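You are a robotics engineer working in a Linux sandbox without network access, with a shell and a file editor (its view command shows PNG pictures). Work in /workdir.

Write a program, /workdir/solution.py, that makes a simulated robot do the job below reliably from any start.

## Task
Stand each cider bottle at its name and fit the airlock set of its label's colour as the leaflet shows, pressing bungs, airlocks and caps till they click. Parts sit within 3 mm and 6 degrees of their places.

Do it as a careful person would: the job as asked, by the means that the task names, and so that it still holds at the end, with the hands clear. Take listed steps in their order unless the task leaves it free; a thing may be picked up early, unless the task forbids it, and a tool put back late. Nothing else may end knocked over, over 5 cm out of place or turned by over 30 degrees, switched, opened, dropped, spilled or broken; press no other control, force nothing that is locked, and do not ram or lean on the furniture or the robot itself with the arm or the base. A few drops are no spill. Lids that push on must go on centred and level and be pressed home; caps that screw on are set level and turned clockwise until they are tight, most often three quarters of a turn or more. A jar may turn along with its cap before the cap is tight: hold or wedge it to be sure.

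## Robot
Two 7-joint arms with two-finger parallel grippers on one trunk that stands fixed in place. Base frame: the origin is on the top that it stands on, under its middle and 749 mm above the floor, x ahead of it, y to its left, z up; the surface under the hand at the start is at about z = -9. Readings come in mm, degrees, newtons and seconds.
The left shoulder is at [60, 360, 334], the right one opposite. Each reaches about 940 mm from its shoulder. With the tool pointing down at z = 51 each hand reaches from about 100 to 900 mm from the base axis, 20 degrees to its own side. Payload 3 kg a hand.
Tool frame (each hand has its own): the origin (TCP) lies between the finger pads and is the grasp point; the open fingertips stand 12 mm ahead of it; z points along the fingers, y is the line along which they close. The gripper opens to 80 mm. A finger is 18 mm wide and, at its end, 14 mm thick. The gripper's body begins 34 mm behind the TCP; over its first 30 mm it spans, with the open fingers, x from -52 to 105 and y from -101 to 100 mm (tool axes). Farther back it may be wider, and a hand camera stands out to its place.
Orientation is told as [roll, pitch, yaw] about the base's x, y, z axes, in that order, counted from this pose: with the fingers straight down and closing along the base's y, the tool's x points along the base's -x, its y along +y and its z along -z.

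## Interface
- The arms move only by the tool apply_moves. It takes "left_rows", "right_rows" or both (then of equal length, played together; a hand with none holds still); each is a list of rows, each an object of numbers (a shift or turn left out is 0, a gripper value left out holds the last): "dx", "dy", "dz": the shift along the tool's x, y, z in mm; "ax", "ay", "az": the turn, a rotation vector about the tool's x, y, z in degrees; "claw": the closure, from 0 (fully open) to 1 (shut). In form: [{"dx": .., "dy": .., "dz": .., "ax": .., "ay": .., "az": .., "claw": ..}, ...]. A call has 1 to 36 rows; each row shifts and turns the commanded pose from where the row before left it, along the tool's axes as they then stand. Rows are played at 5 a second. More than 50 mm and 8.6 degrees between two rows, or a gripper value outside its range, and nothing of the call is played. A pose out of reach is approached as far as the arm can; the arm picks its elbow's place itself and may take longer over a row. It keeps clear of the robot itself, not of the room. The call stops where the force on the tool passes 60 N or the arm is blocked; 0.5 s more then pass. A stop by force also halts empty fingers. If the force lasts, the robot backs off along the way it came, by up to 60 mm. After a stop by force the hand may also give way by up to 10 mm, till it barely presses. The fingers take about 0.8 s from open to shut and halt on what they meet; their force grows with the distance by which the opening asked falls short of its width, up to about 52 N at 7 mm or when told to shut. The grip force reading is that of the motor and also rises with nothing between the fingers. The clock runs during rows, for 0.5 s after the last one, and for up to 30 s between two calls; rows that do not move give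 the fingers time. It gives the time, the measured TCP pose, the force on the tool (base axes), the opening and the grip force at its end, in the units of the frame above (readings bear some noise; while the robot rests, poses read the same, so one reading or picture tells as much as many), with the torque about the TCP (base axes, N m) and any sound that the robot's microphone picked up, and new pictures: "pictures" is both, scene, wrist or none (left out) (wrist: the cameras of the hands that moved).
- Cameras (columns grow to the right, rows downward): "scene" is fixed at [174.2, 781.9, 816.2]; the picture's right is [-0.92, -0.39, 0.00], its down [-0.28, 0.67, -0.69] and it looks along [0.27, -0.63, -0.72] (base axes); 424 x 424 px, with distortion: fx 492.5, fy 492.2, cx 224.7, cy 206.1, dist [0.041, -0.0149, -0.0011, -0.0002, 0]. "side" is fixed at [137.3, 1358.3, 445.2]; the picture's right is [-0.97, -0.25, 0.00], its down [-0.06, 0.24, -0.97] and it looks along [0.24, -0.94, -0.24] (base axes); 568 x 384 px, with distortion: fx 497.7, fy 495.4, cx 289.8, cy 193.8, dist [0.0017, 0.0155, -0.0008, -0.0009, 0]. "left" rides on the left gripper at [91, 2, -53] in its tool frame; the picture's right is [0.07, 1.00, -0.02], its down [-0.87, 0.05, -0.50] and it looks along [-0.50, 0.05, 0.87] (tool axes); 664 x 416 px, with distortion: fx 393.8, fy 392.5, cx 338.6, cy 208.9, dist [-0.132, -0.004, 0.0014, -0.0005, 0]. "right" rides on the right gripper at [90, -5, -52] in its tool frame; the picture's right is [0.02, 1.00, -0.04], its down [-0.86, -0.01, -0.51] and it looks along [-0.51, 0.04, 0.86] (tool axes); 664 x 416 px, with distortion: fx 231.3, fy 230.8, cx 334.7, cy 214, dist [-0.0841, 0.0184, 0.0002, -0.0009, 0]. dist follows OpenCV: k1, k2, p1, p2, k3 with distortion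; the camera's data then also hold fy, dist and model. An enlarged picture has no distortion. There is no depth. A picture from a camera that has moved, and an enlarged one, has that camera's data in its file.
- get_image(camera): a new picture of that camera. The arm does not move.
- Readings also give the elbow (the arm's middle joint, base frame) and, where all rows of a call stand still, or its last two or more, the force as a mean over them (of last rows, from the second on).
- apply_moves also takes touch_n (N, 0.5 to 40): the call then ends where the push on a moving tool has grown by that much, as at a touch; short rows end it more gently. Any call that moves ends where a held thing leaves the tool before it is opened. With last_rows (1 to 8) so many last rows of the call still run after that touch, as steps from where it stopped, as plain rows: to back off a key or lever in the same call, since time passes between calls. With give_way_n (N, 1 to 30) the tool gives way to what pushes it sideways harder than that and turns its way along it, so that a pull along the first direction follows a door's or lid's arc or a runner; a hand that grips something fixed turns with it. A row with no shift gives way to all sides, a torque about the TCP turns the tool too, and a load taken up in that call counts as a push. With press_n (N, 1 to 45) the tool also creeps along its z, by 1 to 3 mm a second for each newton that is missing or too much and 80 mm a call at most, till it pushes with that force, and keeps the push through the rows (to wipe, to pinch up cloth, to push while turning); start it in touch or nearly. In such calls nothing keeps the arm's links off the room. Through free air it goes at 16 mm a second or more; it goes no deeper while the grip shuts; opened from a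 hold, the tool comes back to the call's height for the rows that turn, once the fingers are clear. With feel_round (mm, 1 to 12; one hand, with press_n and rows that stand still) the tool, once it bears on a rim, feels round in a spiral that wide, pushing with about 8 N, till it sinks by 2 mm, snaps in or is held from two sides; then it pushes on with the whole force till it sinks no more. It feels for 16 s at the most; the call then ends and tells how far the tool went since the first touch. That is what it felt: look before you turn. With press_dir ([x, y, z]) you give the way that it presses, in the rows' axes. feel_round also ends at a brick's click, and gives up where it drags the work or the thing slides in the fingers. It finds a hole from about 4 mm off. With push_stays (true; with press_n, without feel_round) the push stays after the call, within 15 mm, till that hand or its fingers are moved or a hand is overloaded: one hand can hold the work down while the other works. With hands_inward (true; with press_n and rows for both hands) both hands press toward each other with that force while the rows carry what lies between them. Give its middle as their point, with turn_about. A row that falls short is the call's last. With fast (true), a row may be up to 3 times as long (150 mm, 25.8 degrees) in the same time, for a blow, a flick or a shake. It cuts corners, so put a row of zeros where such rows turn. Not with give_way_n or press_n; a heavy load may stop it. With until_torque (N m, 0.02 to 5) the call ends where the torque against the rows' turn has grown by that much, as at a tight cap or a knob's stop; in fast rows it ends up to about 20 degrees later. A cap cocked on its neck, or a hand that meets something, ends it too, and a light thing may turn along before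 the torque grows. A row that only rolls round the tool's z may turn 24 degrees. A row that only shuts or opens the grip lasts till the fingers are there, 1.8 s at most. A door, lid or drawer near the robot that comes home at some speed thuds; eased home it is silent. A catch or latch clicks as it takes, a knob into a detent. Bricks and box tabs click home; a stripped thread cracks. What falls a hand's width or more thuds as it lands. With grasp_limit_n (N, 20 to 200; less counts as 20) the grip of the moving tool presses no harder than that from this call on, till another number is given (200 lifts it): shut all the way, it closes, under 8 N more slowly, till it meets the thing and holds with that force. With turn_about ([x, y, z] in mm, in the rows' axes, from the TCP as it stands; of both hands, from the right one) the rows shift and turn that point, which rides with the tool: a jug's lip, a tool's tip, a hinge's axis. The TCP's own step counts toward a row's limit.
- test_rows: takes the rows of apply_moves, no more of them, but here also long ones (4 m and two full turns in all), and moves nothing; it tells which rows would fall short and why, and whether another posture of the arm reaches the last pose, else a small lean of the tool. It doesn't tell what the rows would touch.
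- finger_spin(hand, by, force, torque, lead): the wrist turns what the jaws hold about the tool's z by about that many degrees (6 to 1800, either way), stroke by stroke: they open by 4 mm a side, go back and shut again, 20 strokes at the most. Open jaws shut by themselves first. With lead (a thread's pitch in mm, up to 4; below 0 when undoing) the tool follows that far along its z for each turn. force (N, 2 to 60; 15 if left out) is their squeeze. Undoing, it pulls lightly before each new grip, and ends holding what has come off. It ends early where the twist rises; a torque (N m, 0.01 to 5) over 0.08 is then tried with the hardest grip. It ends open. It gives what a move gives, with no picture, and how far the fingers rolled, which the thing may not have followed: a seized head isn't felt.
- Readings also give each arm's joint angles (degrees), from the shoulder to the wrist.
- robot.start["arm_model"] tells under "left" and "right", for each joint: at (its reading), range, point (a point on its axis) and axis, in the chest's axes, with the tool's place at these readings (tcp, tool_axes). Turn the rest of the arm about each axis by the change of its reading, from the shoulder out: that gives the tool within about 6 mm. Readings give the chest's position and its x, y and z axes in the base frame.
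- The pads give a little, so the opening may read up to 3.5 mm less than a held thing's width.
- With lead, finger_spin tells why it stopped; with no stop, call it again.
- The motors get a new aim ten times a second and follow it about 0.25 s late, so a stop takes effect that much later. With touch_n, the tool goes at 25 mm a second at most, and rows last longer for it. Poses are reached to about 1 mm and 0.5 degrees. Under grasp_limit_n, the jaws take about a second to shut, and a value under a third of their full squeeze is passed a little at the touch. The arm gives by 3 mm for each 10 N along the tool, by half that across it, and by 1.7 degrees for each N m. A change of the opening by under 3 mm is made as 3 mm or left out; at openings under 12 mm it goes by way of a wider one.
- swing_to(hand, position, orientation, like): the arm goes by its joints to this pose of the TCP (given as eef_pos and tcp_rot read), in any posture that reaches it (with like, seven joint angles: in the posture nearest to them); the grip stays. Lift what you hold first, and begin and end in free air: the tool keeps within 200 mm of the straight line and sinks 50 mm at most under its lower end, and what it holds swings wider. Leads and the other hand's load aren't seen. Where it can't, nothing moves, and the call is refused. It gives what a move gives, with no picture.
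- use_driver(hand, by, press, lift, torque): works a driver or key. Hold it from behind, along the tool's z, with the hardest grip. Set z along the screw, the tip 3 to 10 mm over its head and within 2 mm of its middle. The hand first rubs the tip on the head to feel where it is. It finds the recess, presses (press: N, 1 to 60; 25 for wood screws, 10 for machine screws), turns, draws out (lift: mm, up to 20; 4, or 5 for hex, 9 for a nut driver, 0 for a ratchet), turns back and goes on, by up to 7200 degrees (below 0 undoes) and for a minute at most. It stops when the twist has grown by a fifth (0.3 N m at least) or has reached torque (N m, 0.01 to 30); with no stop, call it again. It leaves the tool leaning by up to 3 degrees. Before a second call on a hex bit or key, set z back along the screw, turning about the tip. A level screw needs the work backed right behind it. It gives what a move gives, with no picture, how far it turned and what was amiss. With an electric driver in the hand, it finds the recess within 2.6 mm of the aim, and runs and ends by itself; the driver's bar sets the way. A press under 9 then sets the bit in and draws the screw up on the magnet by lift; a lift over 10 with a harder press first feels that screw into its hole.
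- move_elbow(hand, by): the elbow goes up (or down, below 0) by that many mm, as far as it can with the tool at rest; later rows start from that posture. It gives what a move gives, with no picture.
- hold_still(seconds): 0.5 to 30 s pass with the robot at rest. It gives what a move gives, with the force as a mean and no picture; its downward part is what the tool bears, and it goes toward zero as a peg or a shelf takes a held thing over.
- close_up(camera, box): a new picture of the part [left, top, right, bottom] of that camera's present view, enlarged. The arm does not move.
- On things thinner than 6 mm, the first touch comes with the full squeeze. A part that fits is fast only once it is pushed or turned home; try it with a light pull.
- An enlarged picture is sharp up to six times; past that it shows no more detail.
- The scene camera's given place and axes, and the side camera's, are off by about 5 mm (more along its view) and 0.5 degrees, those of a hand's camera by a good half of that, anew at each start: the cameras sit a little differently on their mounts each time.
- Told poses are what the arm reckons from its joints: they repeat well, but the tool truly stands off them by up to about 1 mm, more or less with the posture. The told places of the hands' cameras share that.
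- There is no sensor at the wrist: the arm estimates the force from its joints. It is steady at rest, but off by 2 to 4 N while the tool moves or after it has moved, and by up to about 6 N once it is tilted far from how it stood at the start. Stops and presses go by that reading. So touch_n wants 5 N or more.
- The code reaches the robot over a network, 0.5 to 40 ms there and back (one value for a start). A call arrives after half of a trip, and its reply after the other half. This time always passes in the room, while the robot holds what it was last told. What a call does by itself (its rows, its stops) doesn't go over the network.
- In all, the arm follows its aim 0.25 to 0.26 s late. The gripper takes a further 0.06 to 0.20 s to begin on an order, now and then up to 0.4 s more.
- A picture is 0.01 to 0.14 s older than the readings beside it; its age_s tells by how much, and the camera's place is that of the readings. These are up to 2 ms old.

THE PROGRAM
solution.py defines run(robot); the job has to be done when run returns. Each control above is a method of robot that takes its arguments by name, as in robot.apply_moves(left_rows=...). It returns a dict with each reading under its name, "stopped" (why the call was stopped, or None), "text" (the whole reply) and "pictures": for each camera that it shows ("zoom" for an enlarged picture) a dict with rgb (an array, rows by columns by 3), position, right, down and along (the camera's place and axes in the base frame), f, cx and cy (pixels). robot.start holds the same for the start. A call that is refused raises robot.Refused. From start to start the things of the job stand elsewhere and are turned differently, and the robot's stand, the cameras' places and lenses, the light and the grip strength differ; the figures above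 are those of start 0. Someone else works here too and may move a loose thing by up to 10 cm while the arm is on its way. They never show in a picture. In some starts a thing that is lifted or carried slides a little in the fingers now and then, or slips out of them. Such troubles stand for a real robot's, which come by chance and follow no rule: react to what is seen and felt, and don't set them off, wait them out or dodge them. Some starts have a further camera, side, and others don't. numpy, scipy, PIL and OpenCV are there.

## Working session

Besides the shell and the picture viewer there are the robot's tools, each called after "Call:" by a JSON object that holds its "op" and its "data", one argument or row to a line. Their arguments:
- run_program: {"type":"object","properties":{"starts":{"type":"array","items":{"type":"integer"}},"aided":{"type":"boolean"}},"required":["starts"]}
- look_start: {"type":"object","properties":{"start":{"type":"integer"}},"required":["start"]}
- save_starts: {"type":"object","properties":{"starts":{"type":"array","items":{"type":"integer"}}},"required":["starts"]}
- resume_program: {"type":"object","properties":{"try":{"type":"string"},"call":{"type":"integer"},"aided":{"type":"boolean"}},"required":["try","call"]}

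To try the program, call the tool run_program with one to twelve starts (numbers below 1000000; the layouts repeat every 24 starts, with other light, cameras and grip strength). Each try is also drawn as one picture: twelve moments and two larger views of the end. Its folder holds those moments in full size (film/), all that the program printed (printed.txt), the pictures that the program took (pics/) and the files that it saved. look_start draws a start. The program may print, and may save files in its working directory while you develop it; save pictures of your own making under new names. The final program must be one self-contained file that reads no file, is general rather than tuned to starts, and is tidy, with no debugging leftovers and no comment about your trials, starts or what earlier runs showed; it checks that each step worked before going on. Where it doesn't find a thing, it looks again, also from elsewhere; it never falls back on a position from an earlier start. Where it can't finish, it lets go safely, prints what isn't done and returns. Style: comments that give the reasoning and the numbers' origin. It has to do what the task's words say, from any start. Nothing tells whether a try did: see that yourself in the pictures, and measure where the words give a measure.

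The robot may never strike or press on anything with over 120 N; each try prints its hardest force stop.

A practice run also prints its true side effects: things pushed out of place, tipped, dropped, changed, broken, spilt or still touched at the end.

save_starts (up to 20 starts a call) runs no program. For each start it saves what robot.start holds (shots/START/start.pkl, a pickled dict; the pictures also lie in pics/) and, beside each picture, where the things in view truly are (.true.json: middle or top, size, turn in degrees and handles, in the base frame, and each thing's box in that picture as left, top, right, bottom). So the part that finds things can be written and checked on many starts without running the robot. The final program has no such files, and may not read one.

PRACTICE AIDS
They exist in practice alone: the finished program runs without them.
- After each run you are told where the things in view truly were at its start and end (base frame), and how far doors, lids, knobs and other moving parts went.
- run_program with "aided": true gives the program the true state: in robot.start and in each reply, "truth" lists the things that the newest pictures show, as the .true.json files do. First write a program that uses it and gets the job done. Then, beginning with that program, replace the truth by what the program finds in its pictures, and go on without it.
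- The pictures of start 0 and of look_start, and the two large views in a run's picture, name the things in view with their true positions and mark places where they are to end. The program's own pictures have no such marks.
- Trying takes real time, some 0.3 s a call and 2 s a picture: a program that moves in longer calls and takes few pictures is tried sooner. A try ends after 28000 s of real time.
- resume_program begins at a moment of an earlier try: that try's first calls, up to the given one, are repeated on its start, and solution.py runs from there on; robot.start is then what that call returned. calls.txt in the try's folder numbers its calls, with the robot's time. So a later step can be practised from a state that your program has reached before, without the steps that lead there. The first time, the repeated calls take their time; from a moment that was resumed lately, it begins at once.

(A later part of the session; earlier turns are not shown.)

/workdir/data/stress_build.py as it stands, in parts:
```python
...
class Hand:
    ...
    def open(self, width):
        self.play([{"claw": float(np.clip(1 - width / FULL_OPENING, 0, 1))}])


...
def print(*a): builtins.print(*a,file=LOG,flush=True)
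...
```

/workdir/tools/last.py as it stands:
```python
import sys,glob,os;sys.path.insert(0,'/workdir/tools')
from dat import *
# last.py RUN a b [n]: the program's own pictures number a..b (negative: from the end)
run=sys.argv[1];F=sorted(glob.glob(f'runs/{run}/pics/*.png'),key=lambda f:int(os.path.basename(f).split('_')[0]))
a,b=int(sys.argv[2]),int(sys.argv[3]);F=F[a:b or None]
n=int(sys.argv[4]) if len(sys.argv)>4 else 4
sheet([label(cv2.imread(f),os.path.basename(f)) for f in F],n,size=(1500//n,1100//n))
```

Call:
{"op": "run_program", "data": {
  "starts": [6012,6013,6014,6015,6016,6017,6018,6019,6020,6021,6022,6023]
}}

```text
start 6012: the program ran to its end; ended at 1297 s after 1044 calls; force stops 0; side effects: none; picture: runs/044_start6012/film.png
truly, at the start (base frame, mm): bottle caddy middle [212.0, -101.0, 12.0], turned -3.0 degrees; apple cider bottle middle [183.0, 233.0, 68.0], turned 38.0 degrees; airlock bell middle [280.0, -249.0, 13.0], turned -35.0 degrees; pear cider bottle middle [448.0, 11.0, 68.0], turned 107.0 degrees; airlock bell middle [424.0, -73.0, 13.0], turned 146.0 degrees; cherry cider bottle middle [193.0, 81.0, 68.0], turned 32.0 degrees; airlock bell middle [352.0, -289.0, 13.0], turned -26.0 degrees; green bung middle [48.0, -498.0, 9.0], turned -51.0 degrees; green airlock middle [371.0, -614.0, 13.0], turned -61.0 degrees; green airlock cap middle [361.0, -396.0, 3.0], turned -83.0 degrees; yellow bung middle [215.0, -402.0, 9.0], turned 130.0 degrees; yellow airlock middle [492.0, -398.0, 44.0], turned 1.0 degrees; yellow airlock cap middle [284.0, -626.0, 3.0], turned 103.0 degrees; red bung middle [363.0, -489.0, 9.0], turned 27.0 degrees; red airlock middle [459.0, -466.0, 12.0], turned -158.0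 degrees; red airlock cap middle [60.0, -606.0, 3.0], turned -129.0 degrees
truly, at the end (base frame, mm): bottle caddy middle [212.0, -101.0, 12.0], turned -3.0 degrees; apple cider bottle middle [118.0, -97.0, 76.0], turned 118.0 degrees; airlock bell middle [215.0, -103.0, 186.0], turned 169.0 degrees; pear cider bottle middle [214.0, -101.0, 76.0], turned -163.0 degrees; airlock bell middle [307.0, -106.0, 186.0], turned -82.0 degrees; cherry cider bottle middle [306.0, -106.0, 76.0], turned 22.0 degrees; airlock bell middle [119.0, -98.0, 186.0], turned 24.0 degrees; green bung middle [118.0, -97.0, 146.0], turned 42.0 degrees; green airlock middle [118.0, -97.0, 177.0], turned 74.0 degrees; green airlock cap middle [118.0, -97.0, 214.0], turned 107.0 degrees; yellow bung middle [214.0, -101.0, 146.0], turned 57.0 degrees; yellow airlock middle [214.0, -101.0, 177.0], turned 42.0 degrees; yellow airlock cap middle [214.0, -101.0, 214.0], turned -147.0 degrees; red bung middle [306.0, -106.0, 146.0], turned 107.0 degrees; red airlock middle [306.0, -106.0, 177.0], turned 12.0 degrees; red airlock cap middle [306.0, -106.0, 214.0], turned 1.0 degrees
Setback with the red airlock: the red airlock is not where it was.
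Setback with the yellow cap: the yellow cap is not where it was.
Apple: done.
Pear: done.
Cherry: done.

start 6013: the program ran to its end; ended at 1282 s after 1057 calls; force stops 0; side effects: none; picture: runs/044_start6013/film.png
truly, at the start (base frame, mm): bottle caddy middle [206.0, 92.0, 14.0], turned -86.0 degrees; apple cider bottle middle [195.0, 409.0, 72.0], turned 77.0 degrees; airlock bell middle [349.0, 221.0, 15.0], turned -112.0 degrees; pear cider bottle middle [390.0, 336.0, 72.0], turned -109.0 degrees; airlock bell middle [352.0, -50.0, 15.0], turned -151.0 degrees; cherry cider bottle middle [282.0, 529.0, 72.0], turned -48.0 degrees; airlock bell middle [499.0, 155.0, 15.0], turned 179.0 degrees; green bung middle [375.0, 171.0, 11.0], turned 74.0 degrees; green airlock middle [472.0, -317.0, 14.0], turned -84.0 degrees; green airlock cap middle [189.0, -233.0, 4.0], turned 104.0 degrees; yellow bung middle [108.0, -71.0, 11.0], turned -172.0 degrees; yellow airlock middle [536.0, -15.0, 14.0], turned 110.0 degrees; yellow airlock cap middle [336.0, -253.0, 4.0], turned -15.0 degrees; red bung middle [195.0, -141.0, 11.0], turned 63.0 degrees; red airlock middle [442.0, -86.0, 47.0], turned 40.0 degrees; red airlock cap middle [367.0, -162.0, 4.0], turned -54.0 degrees
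truly, at the end (base frame, mm): bottle caddy middle [254.0, 109.0, 14.0], turned -86.0 degrees; apple cider bottle middle [247.0, 206.0, 79.0], turned 107.0 degrees; airlock bell middle [262.0, 10.0, 194.0], turned -77.0 degrees; pear cider bottle middle [254.0, 109.0, 79.0], turned -159.0 degrees; airlock bell middle [247.0, 207.0, 194.0], turned 170.0 degrees; cherry cider bottle middle [262.0, 11.0, 79.0], turned -129.0 degrees; airlock bell middle [254.0, 109.0, 194.0], turned -51.0 degrees; green bung middle [247.0, 206.0, 152.0], turned 56.0 degrees; green airlock middle [247.0, 206.0, 184.0], turned 10.0 degrees; green airlock cap middle [247.0, 206.0, 222.0], turned 24.0 degrees; yellow bung middle [254.0, 109.0, 152.0], turned -148.0 degrees; yellow airlock middle [254.0, 109.0, 184.0], turned -9.0 degrees; yellow airlock cap middle [254.0, 109.0, 222.0], turned -55.0 degrees; red bung middle [262.0, 11.0, 152.0], turned 94.0 degrees; red airlock middle [262.0, 11.0, 184.0], turned -171.0 degrees; red airlock cap middle [262.0, 11.0, 224.0], turned -124.0 degrees
Looking round: the views of the caddy do not agree.
Setback with the red bottle: the red bottle is not in the fingers.
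Apple: done.
Pear: done.
Cherry: done.

start 6014: the program ran to its end; ended at 1130 s after 917 calls; force stops 0; side effects: none; picture: runs/044_start6014/film.png
truly, at the start (base frame, mm): bottle caddy middle [406.0, 122.0, 13.0], turned 86.0 degrees; apple cider bottle middle [195.0, 301.0, 71.0], turned -128.0 degrees; airlock bell middle [474.0, -14.0, 14.0], turned -7.0 degrees; pear cider bottle middle [511.0, 425.0, 71.0], turned -133.0 degrees; airlock bell middle [208.0, 59.0, 14.0], turned -60.0 degrees; cherry cider bottle middle [412.0, 374.0, 71.0], turned 103.0 degrees; airlock bell middle [536.0, 47.0, 14.0], turned -92.0 degrees; green bung middle [183.0, -57.0, 10.0], turned -81.0 degrees; green airlock middle [445.0, -327.0, 14.0], turned -128.0 degrees; green airlock cap middle [169.0, -158.0, 3.0], turned -101.0 degrees; yellow bung middle [317.0, -36.0, 10.0], turned 77.0 degrees; yellow airlock middle [499.0, -112.0, 14.0], turned 32.0 degrees; yellow airlock cap middle [268.0, -326.0, 3.0], turned -112.0 degrees; red bung middle [253.0, -159.0, 10.0], turned -62.0 degrees; red airlock middle [537.0, -203.0, 14.0], turned -17.0 degrees; red airlock cap middle [231.0, -77.0, 3.0], turned 96.0 degrees
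truly, at the end (base frame, mm): bottle caddy middle [407.0, 122.0, 13.0], turned 86.0 degrees; apple cider bottle middle [401.0, 26.0, 78.0], turned -128.0 degrees; airlock bell middle [408.0, 121.0, 193.0], turned 33.0 degrees; pear cider bottle middle [408.0, 121.0, 78.0], turned -163.0 degrees; airlock bell middle [415.0, 220.0, 193.0], turned -39.0 degrees; cherry cider bottle middle [414.0, 220.0, 78.0], turned 163.0 degrees; airlock bell middle [401.0, 25.0, 193.0], turned -121.0 degrees; green bung middle [401.0, 26.0, 151.0], turned 78.0 degrees; green airlock middle [401.0, 26.0, 183.0], turned -122.0 degrees; green airlock cap middle [401.0, 26.0, 221.0], turned -70.0 degrees; yellow bung middle [408.0, 121.0, 151.0], turned 122.0 degrees; yellow airlock middle [408.0, 121.0, 183.0], turned -12.0 degrees; yellow airlock cap middle [408.0, 121.0, 221.0], turned 158.0 degrees; red bung middle [414.0, 220.0, 151.0], turned -173.0 degrees; red airlock middle [414.0, 220.0, 183.0], turned 37.0 degrees; red airlock cap middle [414.0, 220.0, 221.0], turned 55.0 degrees
Setback with the green airlock: the green airlock is not where it was.
Apple: done.
Pear: done.
Cherry: done.

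start 6015: the program ran to its end; ended at 963 s after 773 calls; force stops 0; side effects: none; picture: runs/044_start6015/film.png
truly, at the start (base frame, mm): bottle caddy middle [220.0, 130.0, 14.0], turned 81.0 degrees; apple cider bottle middle [319.0, 376.0, 69.0], turned 158.0 degrees; airlock bell middle [330.0, -5.0, 15.0], turned 35.0 degrees; pear cider bottle middle [501.0, 282.0, 69.0], turned 75.0 degrees; airlock bell middle [391.0, -47.0, 15.0], turned -46.0 degrees; cherry cider bottle middle [397.0, 476.0, 69.0], turned 113.0 degrees; airlock bell middle [53.0, -90.0, 15.0], turned 92.0 degrees; green bung middle [304.0, 97.0, 11.0], turned -112.0 degrees; green airlock middle [324.0, -220.0, 15.0], turned -169.0 degrees; green airlock cap middle [155.0, -160.0, 5.0], turned -20.0 degrees; yellow bung middle [287.0, -96.0, 11.0], turned -83.0 degrees; yellow airlock middle [369.0, -124.0, 15.0], turned -120.0 degrees; yellow airlock cap middle [260.0, -269.0, 5.0], turned -64.0 degrees; red bung middle [484.0, 130.0, 11.0], turned 16.0 degrees; red airlock middle [476.0, -132.0, 14.0], turned -18.0 degrees; red airlock cap middle [275.0, -175.0, 5.0], turned -102.0 degrees
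truly, at the end (base frame, mm): bottle caddy middle [220.0, 130.0, 14.0], turned 81.0 degrees; apple cider bottle middle [204.0, 40.0, 76.0], turned -122.0 degrees; airlock bell middle [221.0, 132.0, 185.0], turned 21.0 degrees; pear cider bottle middle [219.0, 131.0, 76.0], turned 115.0 degrees; airlock bell middle [203.0, 41.0, 185.0], turned -106.0 degrees; cherry cider bottle middle [234.0, 223.0, 76.0], turned 65.0 degrees; airlock bell middle [235.0, 222.0, 185.0], turned 101.0 degrees; green bung middle [204.0, 40.0, 145.0], turned -52.0 degrees; green airlock middle [204.0, 40.0, 176.0], turned -52.0 degrees; green airlock cap middle [204.0, 40.0, 212.0], turned 79.0 degrees; yellow bung middle [219.0, 131.0, 145.0], turned -91.0 degrees; yellow airlock middle [219.0, 131.0, 176.0], turned -55.0 degrees; yellow airlock cap middle [219.0, 131.0, 212.0], turned -154.0 degrees; red bung middle [234.0, 223.0, 145.0], turned 5.0 degrees; red airlock middle [234.0, 223.0, 176.0], turned 1.0 degrees; red airlock cap middle [234.0, 223.0, 212.0], turned -172.0 degrees
Apple: done.
Pear: done.
Cherry: done.

start 6016: the program ran to its end; ended at 1009 s after 827 calls; force stops 0; side effects: none; picture: runs/044_start6016/film.png
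truly, at the start (base frame, mm): bottle caddy middle [207.0, 107.0, 7.0], turned -103.0 degrees; apple cider bottle middle [338.0, 412.0, 65.0], turned -79.0 degrees; airlock bell middle [359.0, 167.0, 8.0], turned -92.0 degrees; pear cider bottle middle [506.0, 547.0, 65.0], turned -73.0 degrees; airlock bell middle [195.0, -142.0, 8.0], turned 171.0 degrees; cherry cider bottle middle [512.0, 303.0, 65.0], turned -116.0 degrees; airlock bell middle [140.0, -79.0, 8.0], turned -144.0 degrees; green bung middle [374.0, 340.0, 5.0], turned 149.0 degrees; green airlock middle [538.0, -202.0, 8.0], turned -73.0 degrees; green airlock cap middle [197.0, -248.0, -2.0], turned -131.0 degrees; yellow bung middle [313.0, 19.0, 5.0], turned -106.0 degrees; yellow airlock middle [434.0, -13.0, 8.0], turned -64.0 degrees; yellow airlock cap middle [33.0, -178.0, -2.0], turned -111.0 degrees; red bung middle [357.0, -19.0, 5.0], turned 5.0 degrees; red airlock middle [452.0, -221.0, 8.0], turned 52.0 degrees; red airlock cap middle [273.0, -198.0, -2.0], turned -129.0 degrees
truly, at the end (base frame, mm): bottle caddy middle [207.0, 108.0, 7.0], turned -103.0 degrees; apple cider bottle middle [229.0, 202.0, 73.0], turned -19.0 degrees; airlock bell middle [206.0, 108.0, 187.0], turned -2.0 degrees; pear cider bottle middle [206.0, 108.0, 73.0], turned -133.0 degrees; airlock bell middle [229.0, 202.0, 187.0], turned 151.0 degrees; cherry cider bottle middle [183.0, 13.0, 73.0], turned 165.0 degrees; airlock bell middle [183.0, 14.0, 187.0], turned -124.0 degrees; green bung middle [229.0, 202.0, 145.0], turned -121.0 degrees; green airlock middle [229.0, 202.0, 177.0], turned 10.0 degrees; green airlock cap middle [229.0, 202.0, 216.0], turned 129.0 degrees; yellow bung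 middle [206.0, 108.0, 145.0], turned 156.0 degrees; yellow airlock middle [206.0, 108.0, 177.0], turned 20.0 degrees; yellow airlock cap middle [206.0, 108.0, 216.0], turned 134.0 degrees; red bung middle [183.0, 13.0, 145.0], turned 36.0 degrees; red airlock middle [183.0, 13.0, 177.0], turned -40.0 degrees; red airlock cap middle [183.0, 13.0, 216.0], turned -169.0 degrees
Apple: done.
Pear: done.
Cherry: done.

start 6017: the program ran to its end; ended at 1321 s after 1072 calls; force stops 0; side effects: none; picture: runs/044_start6017/film.png
truly, at the start (base frame, mm): bottle caddy middle [266.0, 173.0, 8.0], turned -127.0 degrees; apple cider bottle middle [316.0, 399.0, 63.0], turned -144.0 degrees; airlock bell middle [233.0, -48.0, 9.0], turned 96.0 degrees; pear cider bottle middle [448.0, 302.0, 63.0], turned -69.0 degrees; airlock bell middle [204.0, 377.0, 9.0], turned 54.0 degrees; cherry cider bottle middle [360.0, 520.0, 63.0], turned 18.0 degrees; airlock bell middle [184.0, 4.0, 9.0], turned -84.0 degrees; green bung middle [249.0, -94.0, 5.0], turned -121.0 degrees; green airlock middle [365.0, -148.0, 39.0], turned -53.0 degrees; green airlock cap middle [105.0, -200.0, -2.0], turned -154.0 degrees; yellow bung middle [471.0, -150.0, 5.0], turned 35.0 degrees; yellow airlock middle [436.0, -23.0, 8.0], turned -39.0 degrees; yellow airlock cap middle [223.0, -177.0, -2.0], turned -91.0 degrees; red bung middle [520.0, 531.0, 5.0], turned -5.0 degrees; red airlock middle [344.0, -206.0, 39.0], turned 28.0 degrees; red airlock cap middle [211.0, -238.0, -2.0], turned 59.0 degrees
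truly, at the end (base frame, mm): bottle caddy middle [266.0, 174.0, 8.0], turned -127.0 degrees; apple cider bottle middle [322.0, 250.0, 70.0], turned -114.0 degrees; airlock bell middle [267.0, 176.0, 180.0], turned 108.0 degrees; pear cider bottle middle [267.0, 175.0, 70.0], turned -39.0 degrees; airlock bell middle [209.0, 100.0, 180.0], turned -60.0 degrees; cherry cider bottle middle [210.0, 99.0, 70.0], turned -72.0 degrees; airlock bell middle [322.0, 250.0, 180.0], turned 8.0 degrees; green bung middle [322.0, 250.0, 140.0], turned 167.0 degrees; green airlock middle [322.0, 250.0, 171.0], turned 56.0 degrees; green airlock cap middle [322.0, 250.0, 207.0], turned 156.0 degrees; yellow bung middle [267.0, 175.0, 140.0], turned 46.0 degrees; yellow airlock middle [267.0, 175.0, 171.0], turned -104.0 degrees; yellow airlock cap middle [267.0, 175.0, 207.0], turned 119.0 degrees; red bung middle [210.0, 99.0, 140.0], turned -76.0 degrees; red airlock middle [210.0, 99.0, 171.0], turned 8.0 degrees; red airlock cap middle [210.0, 99.0, 207.0], turned -40.0 degrees
Setback with the yellow airlock: the yellow airlock is not where it was.
Apple: done.
Pear: done.
Cherry: done.

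start 6018: the program ran to its end; ended at 1081 s after 880 calls; force stops 0; side effects: none; picture: runs/044_start6018/film.png
truly, at the start (base frame, mm): bottle caddy middle [265.0, -223.0, 14.0], turned -46.0 degrees; apple cider bottle middle [256.0, 66.0, 73.0], turned 54.0 degrees; airlock bell middle [433.0, -221.0, 15.0], turned 165.0 degrees; pear cider bottle middle [209.0, 168.0, 73.0], turned -71.0 degrees; airlock bell middle [310.0, -416.0, 15.0], turned 12.0 degrees; cherry cider bottle middle [404.0, 162.0, 73.0], turned 73.0 degrees; airlock bell middle [415.0, -158.0, 15.0], turned 118.0 degrees; green bung middle [265.0, -395.0, 11.0], turned -73.0 degrees; green airlock middle [657.0, -385.0, 15.0], turned -123.0 degrees; green airlock cap middle [214.0, -598.0, 4.0], turned -4.0 degrees; yellow bung middle [260.0, -497.0, 11.0], turned -88.0 degrees; yellow airlock middle [511.0, -339.0, 15.0], turned 42.0 degrees; yellow airlock cap middle [356.0, -545.0, 4.0], turned -20.0 degrees; red bung middle [395.0, -4.0, 11.0], turned -94.0 degrees; red airlock middle [599.0, -438.0, 15.0], turned -62.0 degrees; red airlock cap middle [375.0, -387.0, 4.0], turned 45.0 degrees
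truly, at the end (base frame, mm): bottle caddy middle [265.0, -223.0, 14.0], turned -46.0 degrees; apple cider bottle middle [195.0, -153.0, 81.0], turned 134.0 degrees; airlock bell middle [192.0, -153.0, 198.0], turned 161.0 degrees; pear cider bottle middle [265.0, -223.0, 81.0], turned -16.0 degrees; airlock bell middle [265.0, -223.0, 198.0], turned 72.0 degrees; cherry cider bottle middle [333.0, -295.0, 81.0], turned 54.0 degrees; airlock bell middle [332.0, -296.0, 198.0], turned 110.0 degrees; green bung middle [195.0, -153.0, 155.0], turned 36.0 degrees; green airlock middle [195.0, -153.0, 188.0], turned 73.0 degrees; green airlock cap middle [195.0, -153.0, 228.0], turned 116.0 degrees; yellow bung middle [265.0, -223.0, 155.0], turned -29.0 degrees; yellow airlock middle [265.0, -223.0, 188.0], turned -3.0 degrees; yellow airlock cap middle [265.0, -223.0, 228.0], turned 41.0 degrees; red bung middle [333.0, -295.0, 155.0], turned -172.0 degrees; red airlock middle [333.0, -295.0, 188.0], turned 142.0 degrees; red airlock cap middle [333.0, -295.0, 228.0], turned 115.0 degrees
Apple: done.
Pear: done.
Cherry: done.

start 6019: the program ran to its end; ended at 1152 s after 926 calls; force stops 0; side effects: none; picture: runs/044_start6019/film.png
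truly, at the start (base frame, mm): bottle caddy middle [222.0, 122.0, 9.0], turned 76.0 degrees; apple cider bottle middle [246.0, 387.0, 68.0], turned -155.0 degrees; airlock bell middle [123.0, -174.0, 10.0], turned 176.0 degrees; pear cider bottle middle [401.0, 306.0, 68.0], turned 170.0 degrees; airlock bell middle [436.0, 363.0, 10.0], turned 67.0 degrees; cherry cider bottle middle [302.0, 504.0, 68.0], turned -136.0 degrees; airlock bell middle [486.0, 418.0, 10.0], turned 144.0 degrees; green bung middle [318.0, 125.0, 7.0], turned -86.0 degrees; green airlock middle [344.0, -221.0, 10.0], turned -170.0 degrees; green airlock cap middle [117.0, -242.0, 0.0], turned 64.0 degrees; yellow bung middle [109.0, -38.0, 7.0], turned 74.0 degrees; yellow airlock middle [479.0, -17.0, 43.0], turned 135.0 degrees; yellow airlock cap middle [210.0, -186.0, 0.0], turned 137.0 degrees; red bung middle [257.0, -83.0, 7.0], turned -25.0 degrees; red airlock middle [371.0, -53.0, 10.0], turned 77.0 degrees; red airlock cap middle [388.0, -285.0, 0.0], turned 129.0 degrees
truly, at the end (base frame, mm): bottle caddy middle [223.0, 123.0, 9.0], turned 77.0 degrees; apple cider bottle middle [199.0, 26.0, 75.0], turned -95.0 degrees; airlock bell middle [199.0, 26.0, 191.0], turned 97.0 degrees; pear cider bottle middle [224.0, 124.0, 75.0], turned -170.0 degrees; airlock bell middle [245.0, 219.0, 191.0], turned 128.0 degrees; cherry cider bottle middle [245.0, 220.0, 75.0], turned 164.0 degrees; airlock bell middle [224.0, 124.0, 191.0], turned 94.0 degrees; green bung middle [199.0, 26.0, 149.0], turned -177.0 degrees; green airlock middle [199.0, 26.0, 181.0], turned -40.0 degrees; green airlock cap middle [199.0, 26.0, 220.0], turned 44.0 degrees; yellow bung middle [224.0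, 124.0, 149.0], turned 124.0 degrees; yellow airlock middle [224.0, 124.0, 181.0], turned 166.0 degrees; yellow airlock cap middle [224.0, 124.0, 220.0], turned 97.0 degrees; red bung middle [245.0, 220.0, 149.0], turned -3.0 degrees; red airlock middle [245.0, 220.0, 181.0], turned -5.0 degrees; red airlock cap middle [245.0, 220.0, 220.0], turned 89.0 degrees
Setback with the green bung: the green bung is not where it was.
Apple: done.
Pear: done.
Cherry: done.

start 6020: the program ran to its end; ended at 982 s after 808 calls; force stops 0; side effects: none; picture: runs/044_start6020/film.png
truly, at the start (base frame, mm): bottle caddy middle [392.0, 170.0, 15.0], turned 84.0 degrees; apple cider bottle middle [543.0, 388.0, 71.0], turned -67.0 degrees; airlock bell middle [457.0, 3.0, 16.0], turned -77.0 degrees; pear cider bottle middle [337.0, 559.0, 71.0], turned -9.0 degrees; airlock bell middle [77.0, -101.0, 16.0], turned 135.0 degrees; cherry cider bottle middle [276.0, 313.0, 71.0], turned 110.0 degrees; airlock bell middle [238.0, 53.0, 16.0], turned 103.0 degrees; green bung middle [291.0, 225.0, 12.0], turned -101.0 degrees; green airlock middle [310.0, -303.0, 15.0], turned -96.0 degrees; green airlock cap middle [327.0, -43.0, 5.0], turned 106.0 degrees; yellow bung middle [315.0, 381.0, 12.0], turned 56.0 degrees; yellow airlock middle [228.0, -124.0, 15.0], turned 81.0 degrees; yellow airlock cap middle [54.0, -158.0, 5.0], turned 39.0 degrees; red bung middle [234.0, -21.0, 12.0], turned -5.0 degrees; red airlock middle [322.0, -192.0, 15.0], turned 126.0 degrees; red airlock cap middle [179.0, -154.0, 5.0], turned -89.0 degrees
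truly, at the end (base frame, mm): bottle caddy middle [392.0, 170.0, 15.0], turned 84.0 degrees; apple cider bottle middle [383.0, 75.0, 79.0], turned -167.0 degrees; airlock bell middle [384.0, 75.0, 190.0], turned -99.0 degrees; pear cider bottle middle [392.0, 170.0, 79.0], turned -69.0 degrees; airlock bell middle [401.0, 266.0, 190.0], turned -165.0 degrees; cherry cider bottle middle [402.0, 266.0, 79.0], turned 71.0 degrees; airlock bell middle [392.0, 171.0, 190.0], turned 6.0 degrees; green bung middle [383.0, 75.0, 149.0], turned -29.0 degrees; green airlock middle [383.0, 75.0, 181.0], turned -21.0 degrees; green airlock cap middle [383.0, 75.0, 218.0], turned 15.0 degrees; yellow airlock middle [392.0, 170.0, 181.0], turned -17.0 degrees; yellow airlock cap middle [392.0, 170.0, 218.0], turned -51.0 degrees; red bung middle [402.0, 266.0, 149.0], turned -6.0 degrees; red airlock middle [402.0, 266.0, 181.0], turned 10.0 degrees; red airlock cap middle [402.0, 266.0, 218.0], turned -149.0 degrees
Setback with the white bell: the white bell is not where it was.
Apple: done.
Pear: done.
Cherry: done.

start 6021: the program ran to its end; ended at 1037 s after 835 calls; force stops 0; side effects: none; picture: runs/044_start6021/film.png
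truly, at the start (base frame, mm): bottle caddy middle [250.0, -55.0, 12.0], turned 180.0 degrees; apple cider bottle middle [481.0, 137.0, 70.0], turned 109.0 degrees; airlock bell middle [436.0, -86.0, 13.0], turned -147.0 degrees; pear cider bottle middle [220.0, 171.0, 70.0], turned -37.0 degrees; airlock bell middle [372.0, 168.0, 13.0], turned 98.0 degrees; cherry cider bottle middle [283.0, 326.0, 70.0], turned -135.0 degrees; airlock bell middle [230.0, -247.0, 13.0], turned -66.0 degrees; green bung middle [306.0, -177.0, 9.0], turned 74.0 degrees; green airlock middle [565.0, -367.0, 13.0], turned 59.0 degrees; green airlock cap middle [206.0, -494.0, 2.0], turned 19.0 degrees; yellow bung middle [218.0, -307.0, 9.0], turned 9.0 degrees; yellow airlock middle [309.0, -230.0, 13.0], turned 34.0 degrees; yellow airlock cap middle [355.0, -381.0, 2.0], turned 3.0 degrees; red bung middle [482.0, -24.0, 9.0], turned -120.0 degrees; red airlock middle [532.0, -192.0, 13.0], turned 87.0 degrees; red airlock cap middle [318.0, -328.0, 2.0], turned 143.0 degrees
truly, at the end (base frame, mm): bottle caddy middle [250.0, -55.0, 12.0], turned 180.0 degrees; apple cider bottle middle [349.0, -56.0, 78.0], turned 129.0 degrees; airlock bell middle [153.0, -56.0, 194.0], turned -158.0 degrees; pear cider bottle middle [250.0, -55.0, 78.0], turned -96.0 degrees; airlock bell middle [348.0, -57.0, 194.0], turned 48.0 degrees; cherry cider bottle middle [151.0, -54.0, 78.0], turned -75.0 degrees; airlock bell middle [251.0, -55.0, 194.0], turned -156.0 degrees; green bung middle [349.0, -56.0, 151.0], turned 154.0 degrees; green airlock middle [349.0, -56.0, 184.0], turned 17.0 degrees; green airlock cap middle [349.0, -56.0, 222.0], turned 89.0 degrees; yellow bung middle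 [250.0, -55.0, 151.0], turned -91.0 degrees; yellow airlock middle [250.0, -55.0, 184.0], turned -51.0 degrees; yellow airlock cap middle [250.0, -55.0, 222.0], turned -138.0 degrees; red bung middle [151.0, -54.0, 151.0], turned 52.0 degrees; red airlock middle [151.0, -54.0, 184.0], turned 86.0 degrees; red airlock cap middle [151.0, -54.0, 222.0], turned -146.0 degrees
Apple: done.
Pear: done.
Cherry: done.

start 6022: the program ran to its end; ended at 1867 s after 1550 calls; force stops 0; side effects: none; picture: runs/044_start6022/film.png
truly, at the start (base frame, mm): bottle caddy middle [271.0, 147.0, 6.0], turned -86.0 degrees; apple cider bottle middle [409.0, 420.0, 63.0], turned -39.0 degrees; airlock bell middle [363.0, -30.0, 7.0], turned 19.0 degrees; pear cider bottle middle [438.0, 251.0, 63.0], turned -100.0 degrees; airlock bell middle [159.0, 58.0, 7.0], turned -46.0 degrees; cherry cider bottle middle [318.0, 363.0, 63.0], turned -89.0 degrees; airlock bell middle [205.0, -45.0, 7.0], turned 53.0 degrees; green bung middle [365.0, 208.0, 3.0], turned 143.0 degrees; green airlock middle [550.0, -247.0, 7.0], turned -136.0 degrees; green airlock cap middle [352.0, -301.0, -3.0], turned -165.0 degrees; yellow bung middle [148.0, -145.0, 3.0], turned -119.0 degrees; yellow airlock middle [413.0, 97.0, 7.0], turned -51.0 degrees; yellow airlock cap middle [265.0, -151.0, -3.0], turned 37.0 degrees; red bung middle [231.0, 326.0, 3.0], turned -84.0 degrees; red airlock middle [521.0, -35.0, 7.0], turned 86.0 degrees; red airlock cap middle [284.0, -302.0, -3.0], turned 27.0 degrees
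truly, at the end (base frame, mm): bottle caddy middle [271.0, 148.0, 6.0], turned -86.0 degrees; apple cider bottle middle [273.0, 258.0, 75.0], turned 22.0 degrees; airlock bell middle [289.0, 290.0, 181.0], turned 76.0 degrees; pear cider bottle middle [272.0, 149.0, 70.0], turned -180.0 degrees; airlock bell middle [277.0, 54.0, 182.0], turned 70.0 degrees; cherry cider bottle middle [278.0, 53.0, 70.0], turned -19.0 degrees; airlock bell middle [272.0, 148.0, 182.0], turned 173.0 degrees; green bung middle [284.0, 277.0, 142.0], turned 125.0 degrees; green airlock middle [288.0, 285.0, 172.0], turned 8.0 degrees; green airlock cap middle [294.0, 295.0, 207.0], turned 165.0 degrees; yellow bung middle [272.0, 149.0, 141.0], turned -159.0 degrees; yellow airlock middle [272.0, 149.0, 172.0], turned 22.0 degrees; yellow airlock cap middle [272.0, 149.0, 210.0], turned 36.0 degrees; red bung middle [278.0, 53.0, 141.0], turned 153.0 degrees; red airlock middle [278.0, 53.0, 172.0], turned -9.0 degrees; red airlock cap middle [278.0, 53.0, 210.0], turned -84.0 degrees
Setback with the red cap: the red cap is not at its seat.
Setback with the red cap: the red cap is nowhere to be seen.
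Setback with the red cap: the red cap is nowhere to be seen.
Apple: done.
Pear: done.
Cherry: done.

start 6023: the program ran to its end; ended at 1117 s after 941 calls; force stops 0; side effects: none; picture: runs/044_start6023/film.png
truly, at the start (base frame, mm): bottle caddy middle [319.0, 135.0, 6.0], turned -99.0 degrees; apple cider bottle middle [317.0, 506.0, 64.0], turned 123.0 degrees; airlock bell middle [335.0, -132.0, 7.0], turned 119.0 degrees; pear cider bottle middle [338.0, 344.0, 64.0], turned -83.0 degrees; airlock bell middle [503.0, 87.0, 7.0], turned -103.0 degrees; cherry cider bottle middle [171.0, 273.0, 64.0], turned 73.0 degrees; airlock bell middle [142.0, 40.0, 7.0], turned 14.0 degrees; green bung middle [103.0, -209.0, 3.0], turned -118.0 degrees; green airlock middle [278.0, -403.0, 7.0], turned 32.0 degrees; green airlock cap middle [328.0, -215.0, -4.0], turned -113.0 degrees; yellow bung middle [499.0, 251.0, 3.0], turned 30.0 degrees; yellow airlock middle [496.0, -2.0, 7.0], turned -59.0 degrees; yellow airlock cap middle [243.0, -316.0, -4.0], turned -109.0 degrees; red bung middle [488.0, -97.0, 3.0], turned -160.0 degrees; red airlock middle [241.0, -118.0, 7.0], turned -83.0 degrees; red airlock cap middle [169.0, -240.0, -4.0], turned -107.0 degrees
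truly, at the end (base frame, mm): bottle caddy middle [320.0, 136.0, 6.0], turned -99.0 degrees; apple cider bottle middle [335.0, 234.0, 72.0], turned 83.0 degrees; airlock bell middle [320.0, 135.0, 186.0], turned -114.0 degrees; pear cider bottle middle [320.0, 136.0, 72.0], turned 118.0 degrees; airlock bell middle [333.0, 233.0, 186.0], turned 29.0 degrees; cherry cider bottle middle [306.0, 38.0, 72.0], turned 100.0 degrees; airlock bell middle [307.0, 38.0, 186.0], turned -23.0 degrees; green bung middle [335.0, 234.0, 144.0], turned 171.0 degrees; green airlock middle [335.0, 234.0, 176.0], turned -10.0 degrees; green airlock cap middle [335.0, 234.0, 215.0], turned -133.0 degrees; yellow bung middle [320.0, 136.0, 144.0], turned -20.0 degrees; yellow airlock middle [320.0, 136.0, 176.0], turned 157.0 degrees; yellow airlock cap middle [320.0, 136.0, 215.0], turned -179.0 degrees; red bung middle [306.0, 38.0, 144.0], turned -88.0 degrees; red airlock middle [306.0, 38.0, 176.0], turned -20.0 degrees; red airlock cap middle [306.0, 38.0, 215.0], turned 176.0 degrees
Setback with the green cap: the green cap is not where it was.
Apple: done.
Pear: done.
Cherry: done.
```

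```bash
cd /workdir; ls runs/044_start6022/pics/*.png | wc -l; ls runs/044_start6022/film; python3 - <<'E'
import glob,os,json
run='runs/044_start6022'
T={int(l.split()[0]):l.split()[1] for l in open(run+'/calls.txt') if l.split()[0].isdigit()}
F=sorted(glob.glob(run+'/pics/*.png'),key=lambda f:int(os.path.basename(f).split('_')[0]))
print(' '.join(f"{i}:{os.path.basename(f)[:-4]}@{T.get(int(os.path.basename(f).split('_')[0]))}" for i,f in enumerate(F) if i>95))
E
```

```text
193
00_0s.png
01_47s.png
02_105s.png
03_166s.png
04_277s.png
05_422s.png
06_655s.png
07_808s.png
08_996s.png
09_1228s.png
10_1590s.png
11_1867s.png
96:762_zoom@948.9 97:778_zoom@968.1 98:779_zoom@969.1 99:785_zoom@975.8 100:793_zoom@987.0 101:806_zoom@1004.5 102:807_zoom@1005.7 103:813_zoom@1012.4 104:824_zoom@1027.8 105:837_zoom@1043.8 106:838_zoom@1044.5 107:844_zoom@1049.0 108:860_zoom@1070.1 109:872_zoom@1084.5 110:873_zoom@1088.2 111:890_zoom@1104.2 112:913_zoom@1133.4 113:926_zoom@1151.0 114:927_zoom@1151.0 115:935_zoom@1163.5 116:975_zoom@1204.6 117:987_zoom@1217.3 118:988_zoom@1218.3 119:998_zoom@1233.5 120:1001_zoom@1237.5 121:1004_zoom@1241.3 122:1009_zoom@1246.5 123:1014_zoom@1252.0 124:1020_zoom@1258.2 125:1026_zoom@1263.2 126:1034_zoom@1272.5 127:1039_zoom@1278.2 128:1042_zoom@1281.5 129:1047_zoom@1287.2 130:1050_zoom@1291.4 131:1054_zoom@1294.5 132:1058_zoom@1300.7 133:1068_zoom@1313.0 134:1080_zoom@1327.6 135:1088_zoom@1335.3 136:1092_zoom@1338.7 137:1100_zoom@1350.6 138:1108_zoom@1358.6 139:1116_zoom@1367.0 140:1124_zoom@1379.2 141:1130_zoom@1383.8 142:1133_zoom@1386.4 143:1138_zoom@1395.3 144:1142_zoom@1399.5 145:1148_zoom@1406.1 146:1167_zoom@1424.1 147:1176_zoom@1433.7 148:1191_zoom@1453.4 149:1205_zoom@1467.9 150:1216_zoom@1484.3 151:1227_zoom@1498.6 152:1242_zoom@1517.9 153:1253_zoom@1529.4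 154:1269_zoom@1547.7 155:1287_zoom@1567.2 156:1293_zoom@1574.7 157:1304_zoom@1585.8 158:1314_zoom@1600.6 159:1321_zoom@1608.8 160:1332_zoom@1621.9 161:1340_zoom@1630.5 162:1347_zoom@1636.1 163:1356_zoom@1645.2 164:1360_zoom@1650.4 165:1363_zoom@1653.0 166:1368_zoom@1657.2 167:1385_zoom@1675.4 168:1391_zoom@1684.7 169:1394_zoom@1688.9 170:1399_zoom@1694.5 171:1403_zoom@1698.7 172:1413_zoom@1709.0 173:1423_zoom@1719.7 174:1434_zoom@1731.2 175:1448_zoom@1745.4 176:1460_zoom@1760.7 177:1480_zoom@1779.4 178:1496_zoom@1800.0 179:1505_zoom@1810.8 180:1513_zoom@1821.5 181:1522_zoom@1833.3 182:1536_zoom@1851.7 183:1549_zoom@1866.4 184:1558_zoom@None 185:1562_zoom@None 186:1567_zoom@None 187:1572_zoom@None 188:1576_zoom@None 189:1581_zoom@None 190:1592_zoom@None 191:1593_zoom@None 192:1601_zoom@None
```

View /workdir/runs/044_start6022/film.png

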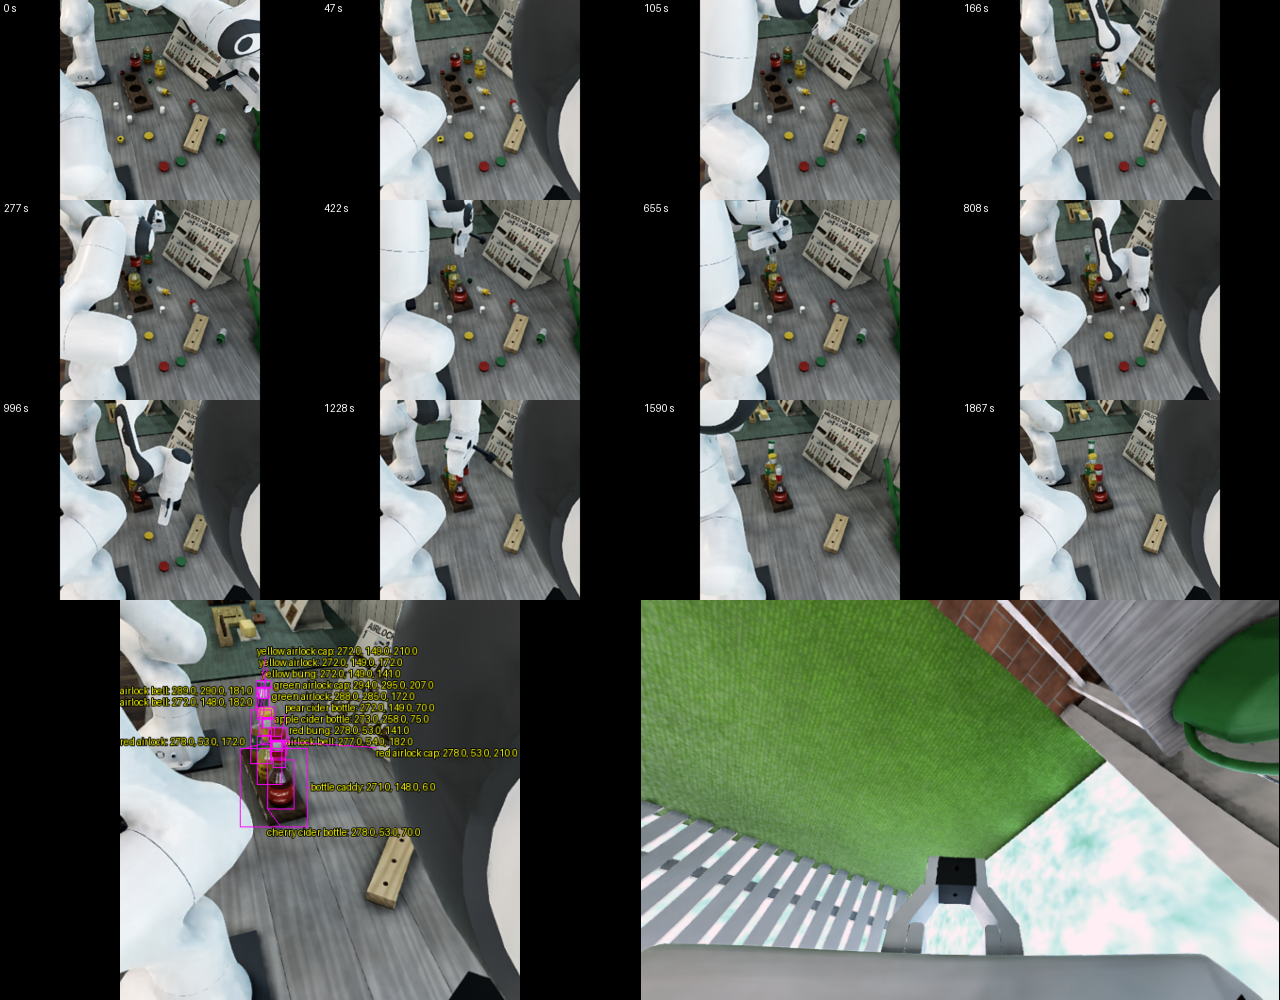

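```bash
cd /workdir; python3 tools/last.py 044_start6022 113 133 5; sed -n '945,985p' runs/044_start6022/calls.txt | tr '\n' ';'
```

```text
945 1173.1 s swing_to;946 1174.8 s swing_to;947 1175.8 s hold_still;948 1175.8 s close_up;949 1177.7 s swing_to;950 1179.4 s swing_to;951 1180.6 s swing_to;952 1181.6 s hold_still;953 1181.6 s close_up;954 1183.0 s swing_to;955 1184.4 s swing_to;956 1185.4 s swing_to;957 1186.2 s swing_to;958 1187.2 s hold_still;959 1187.2 s close_up;960 1188.4 s swing_to;961 1189.6 s swing_to;962 1190.9 s swing_to;963 1192.0 s swing_to;964 1193.0 s hold_still;965 1193.0 s close_up;966 1194.2 s swing_to;967 1195.3 s swing_to;968 1196.3 s swing_to;969 1197.4 s swing_to;970 1198.5 s swing_to;971 1199.3 s swing_to;972 1200.4 s hold_still;973 1200.4 s close_up;974 1203.3 s swing_to;975 1204.6 s swing_to;976 1205.4 s swing_to;977 1206.4 s hold_still;978 1206.4 s close_up;979 1208.5 s swing_to;980 1209.5 s hold_still;981 1209.5 s close_up;982 1211.2 s swing_to;983 1212.9 s swing_to;984 1214.0 s swing_to;985 1215.0 s hold_still;
```

View /workdir/view/a.png

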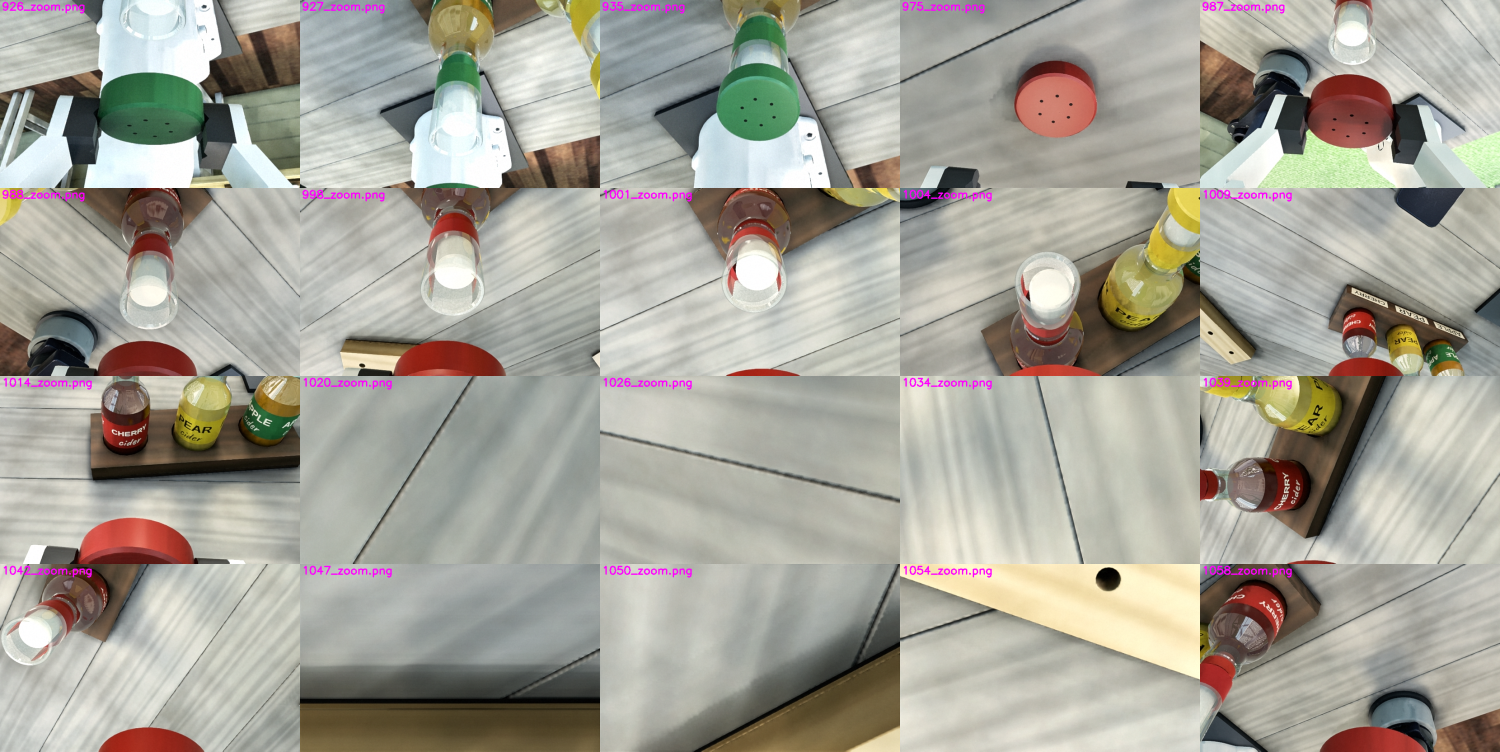

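```bash
cd /workdir; python3 tools/last.py 044_start6022 173 193 5; tail -62 runs/044_start6022/calls.txt | awk '{printf "%s %s %s; ", $1,$2,substr($4,1,5)}'
```

```text
1489 1790.8 close; 1490 1794.3 swing; 1491 1795.3 swing; 1492 1796.3 hold_; 1493 1796.3 close; 1494 1798.0 swing; 1495 1799.3 swing; 1496 1800.0 swing; 1497 1801.1 hold_; 1498 1801.1 close; 1499 1804.0 swing; 1500 1806.1 swing; 1501 1807.3 swing; 1502 1808.3 hold_; 1503 1808.3 close; 1504 1809.9 swing; 1505 1810.8 swing; 1506 1811.8 hold_; 1507 1811.8 close; 1508 1815.8 apply; 1509 1818.1 swing; 1510 1819.7 swing; 1511 1820.7 hold_; 1512 1820.7 close; 1513 1821.5 apply; 1514 1824.1 apply; 1515 1825.8 apply; 1516 1827.3 apply; 1517 1828.5 swing; 1518 1829.4 swing; 1519 1830.6 swing; 1520 1831.5 swing; 1521 1832.3 swing; 1522 1833.3 hold_; 1523 1833.3 close; 1524 1833.4 close; 1525 1835.5 apply; 1526 1837.5 apply; 1527 1838.5 apply; 1528 1840.0 apply; 1529 1844.0 apply; 1530 1845.2 swing; 1531 1846.2 hold_; 1532 1846.2 close; 1533 1848.3 apply; 1534 1850.2 apply; 1535 1850.9 apply; 1536 1851.7 apply; 1537 1852.4 apply; 1538 1853.1 apply; 1539 1853.8 apply; 1540 1854.5 apply; 1541 1855.2 apply; 1542 1856.3 apply; 1543 1857.0 apply; 1544 1857.8 apply; 1545 1859.3 apply; 1546 1860.5 swing; 1547 1862.5 swing; 1548 1864.1 swing; 1549 1866.4 swing; 1550 1867.5 swing; 
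```

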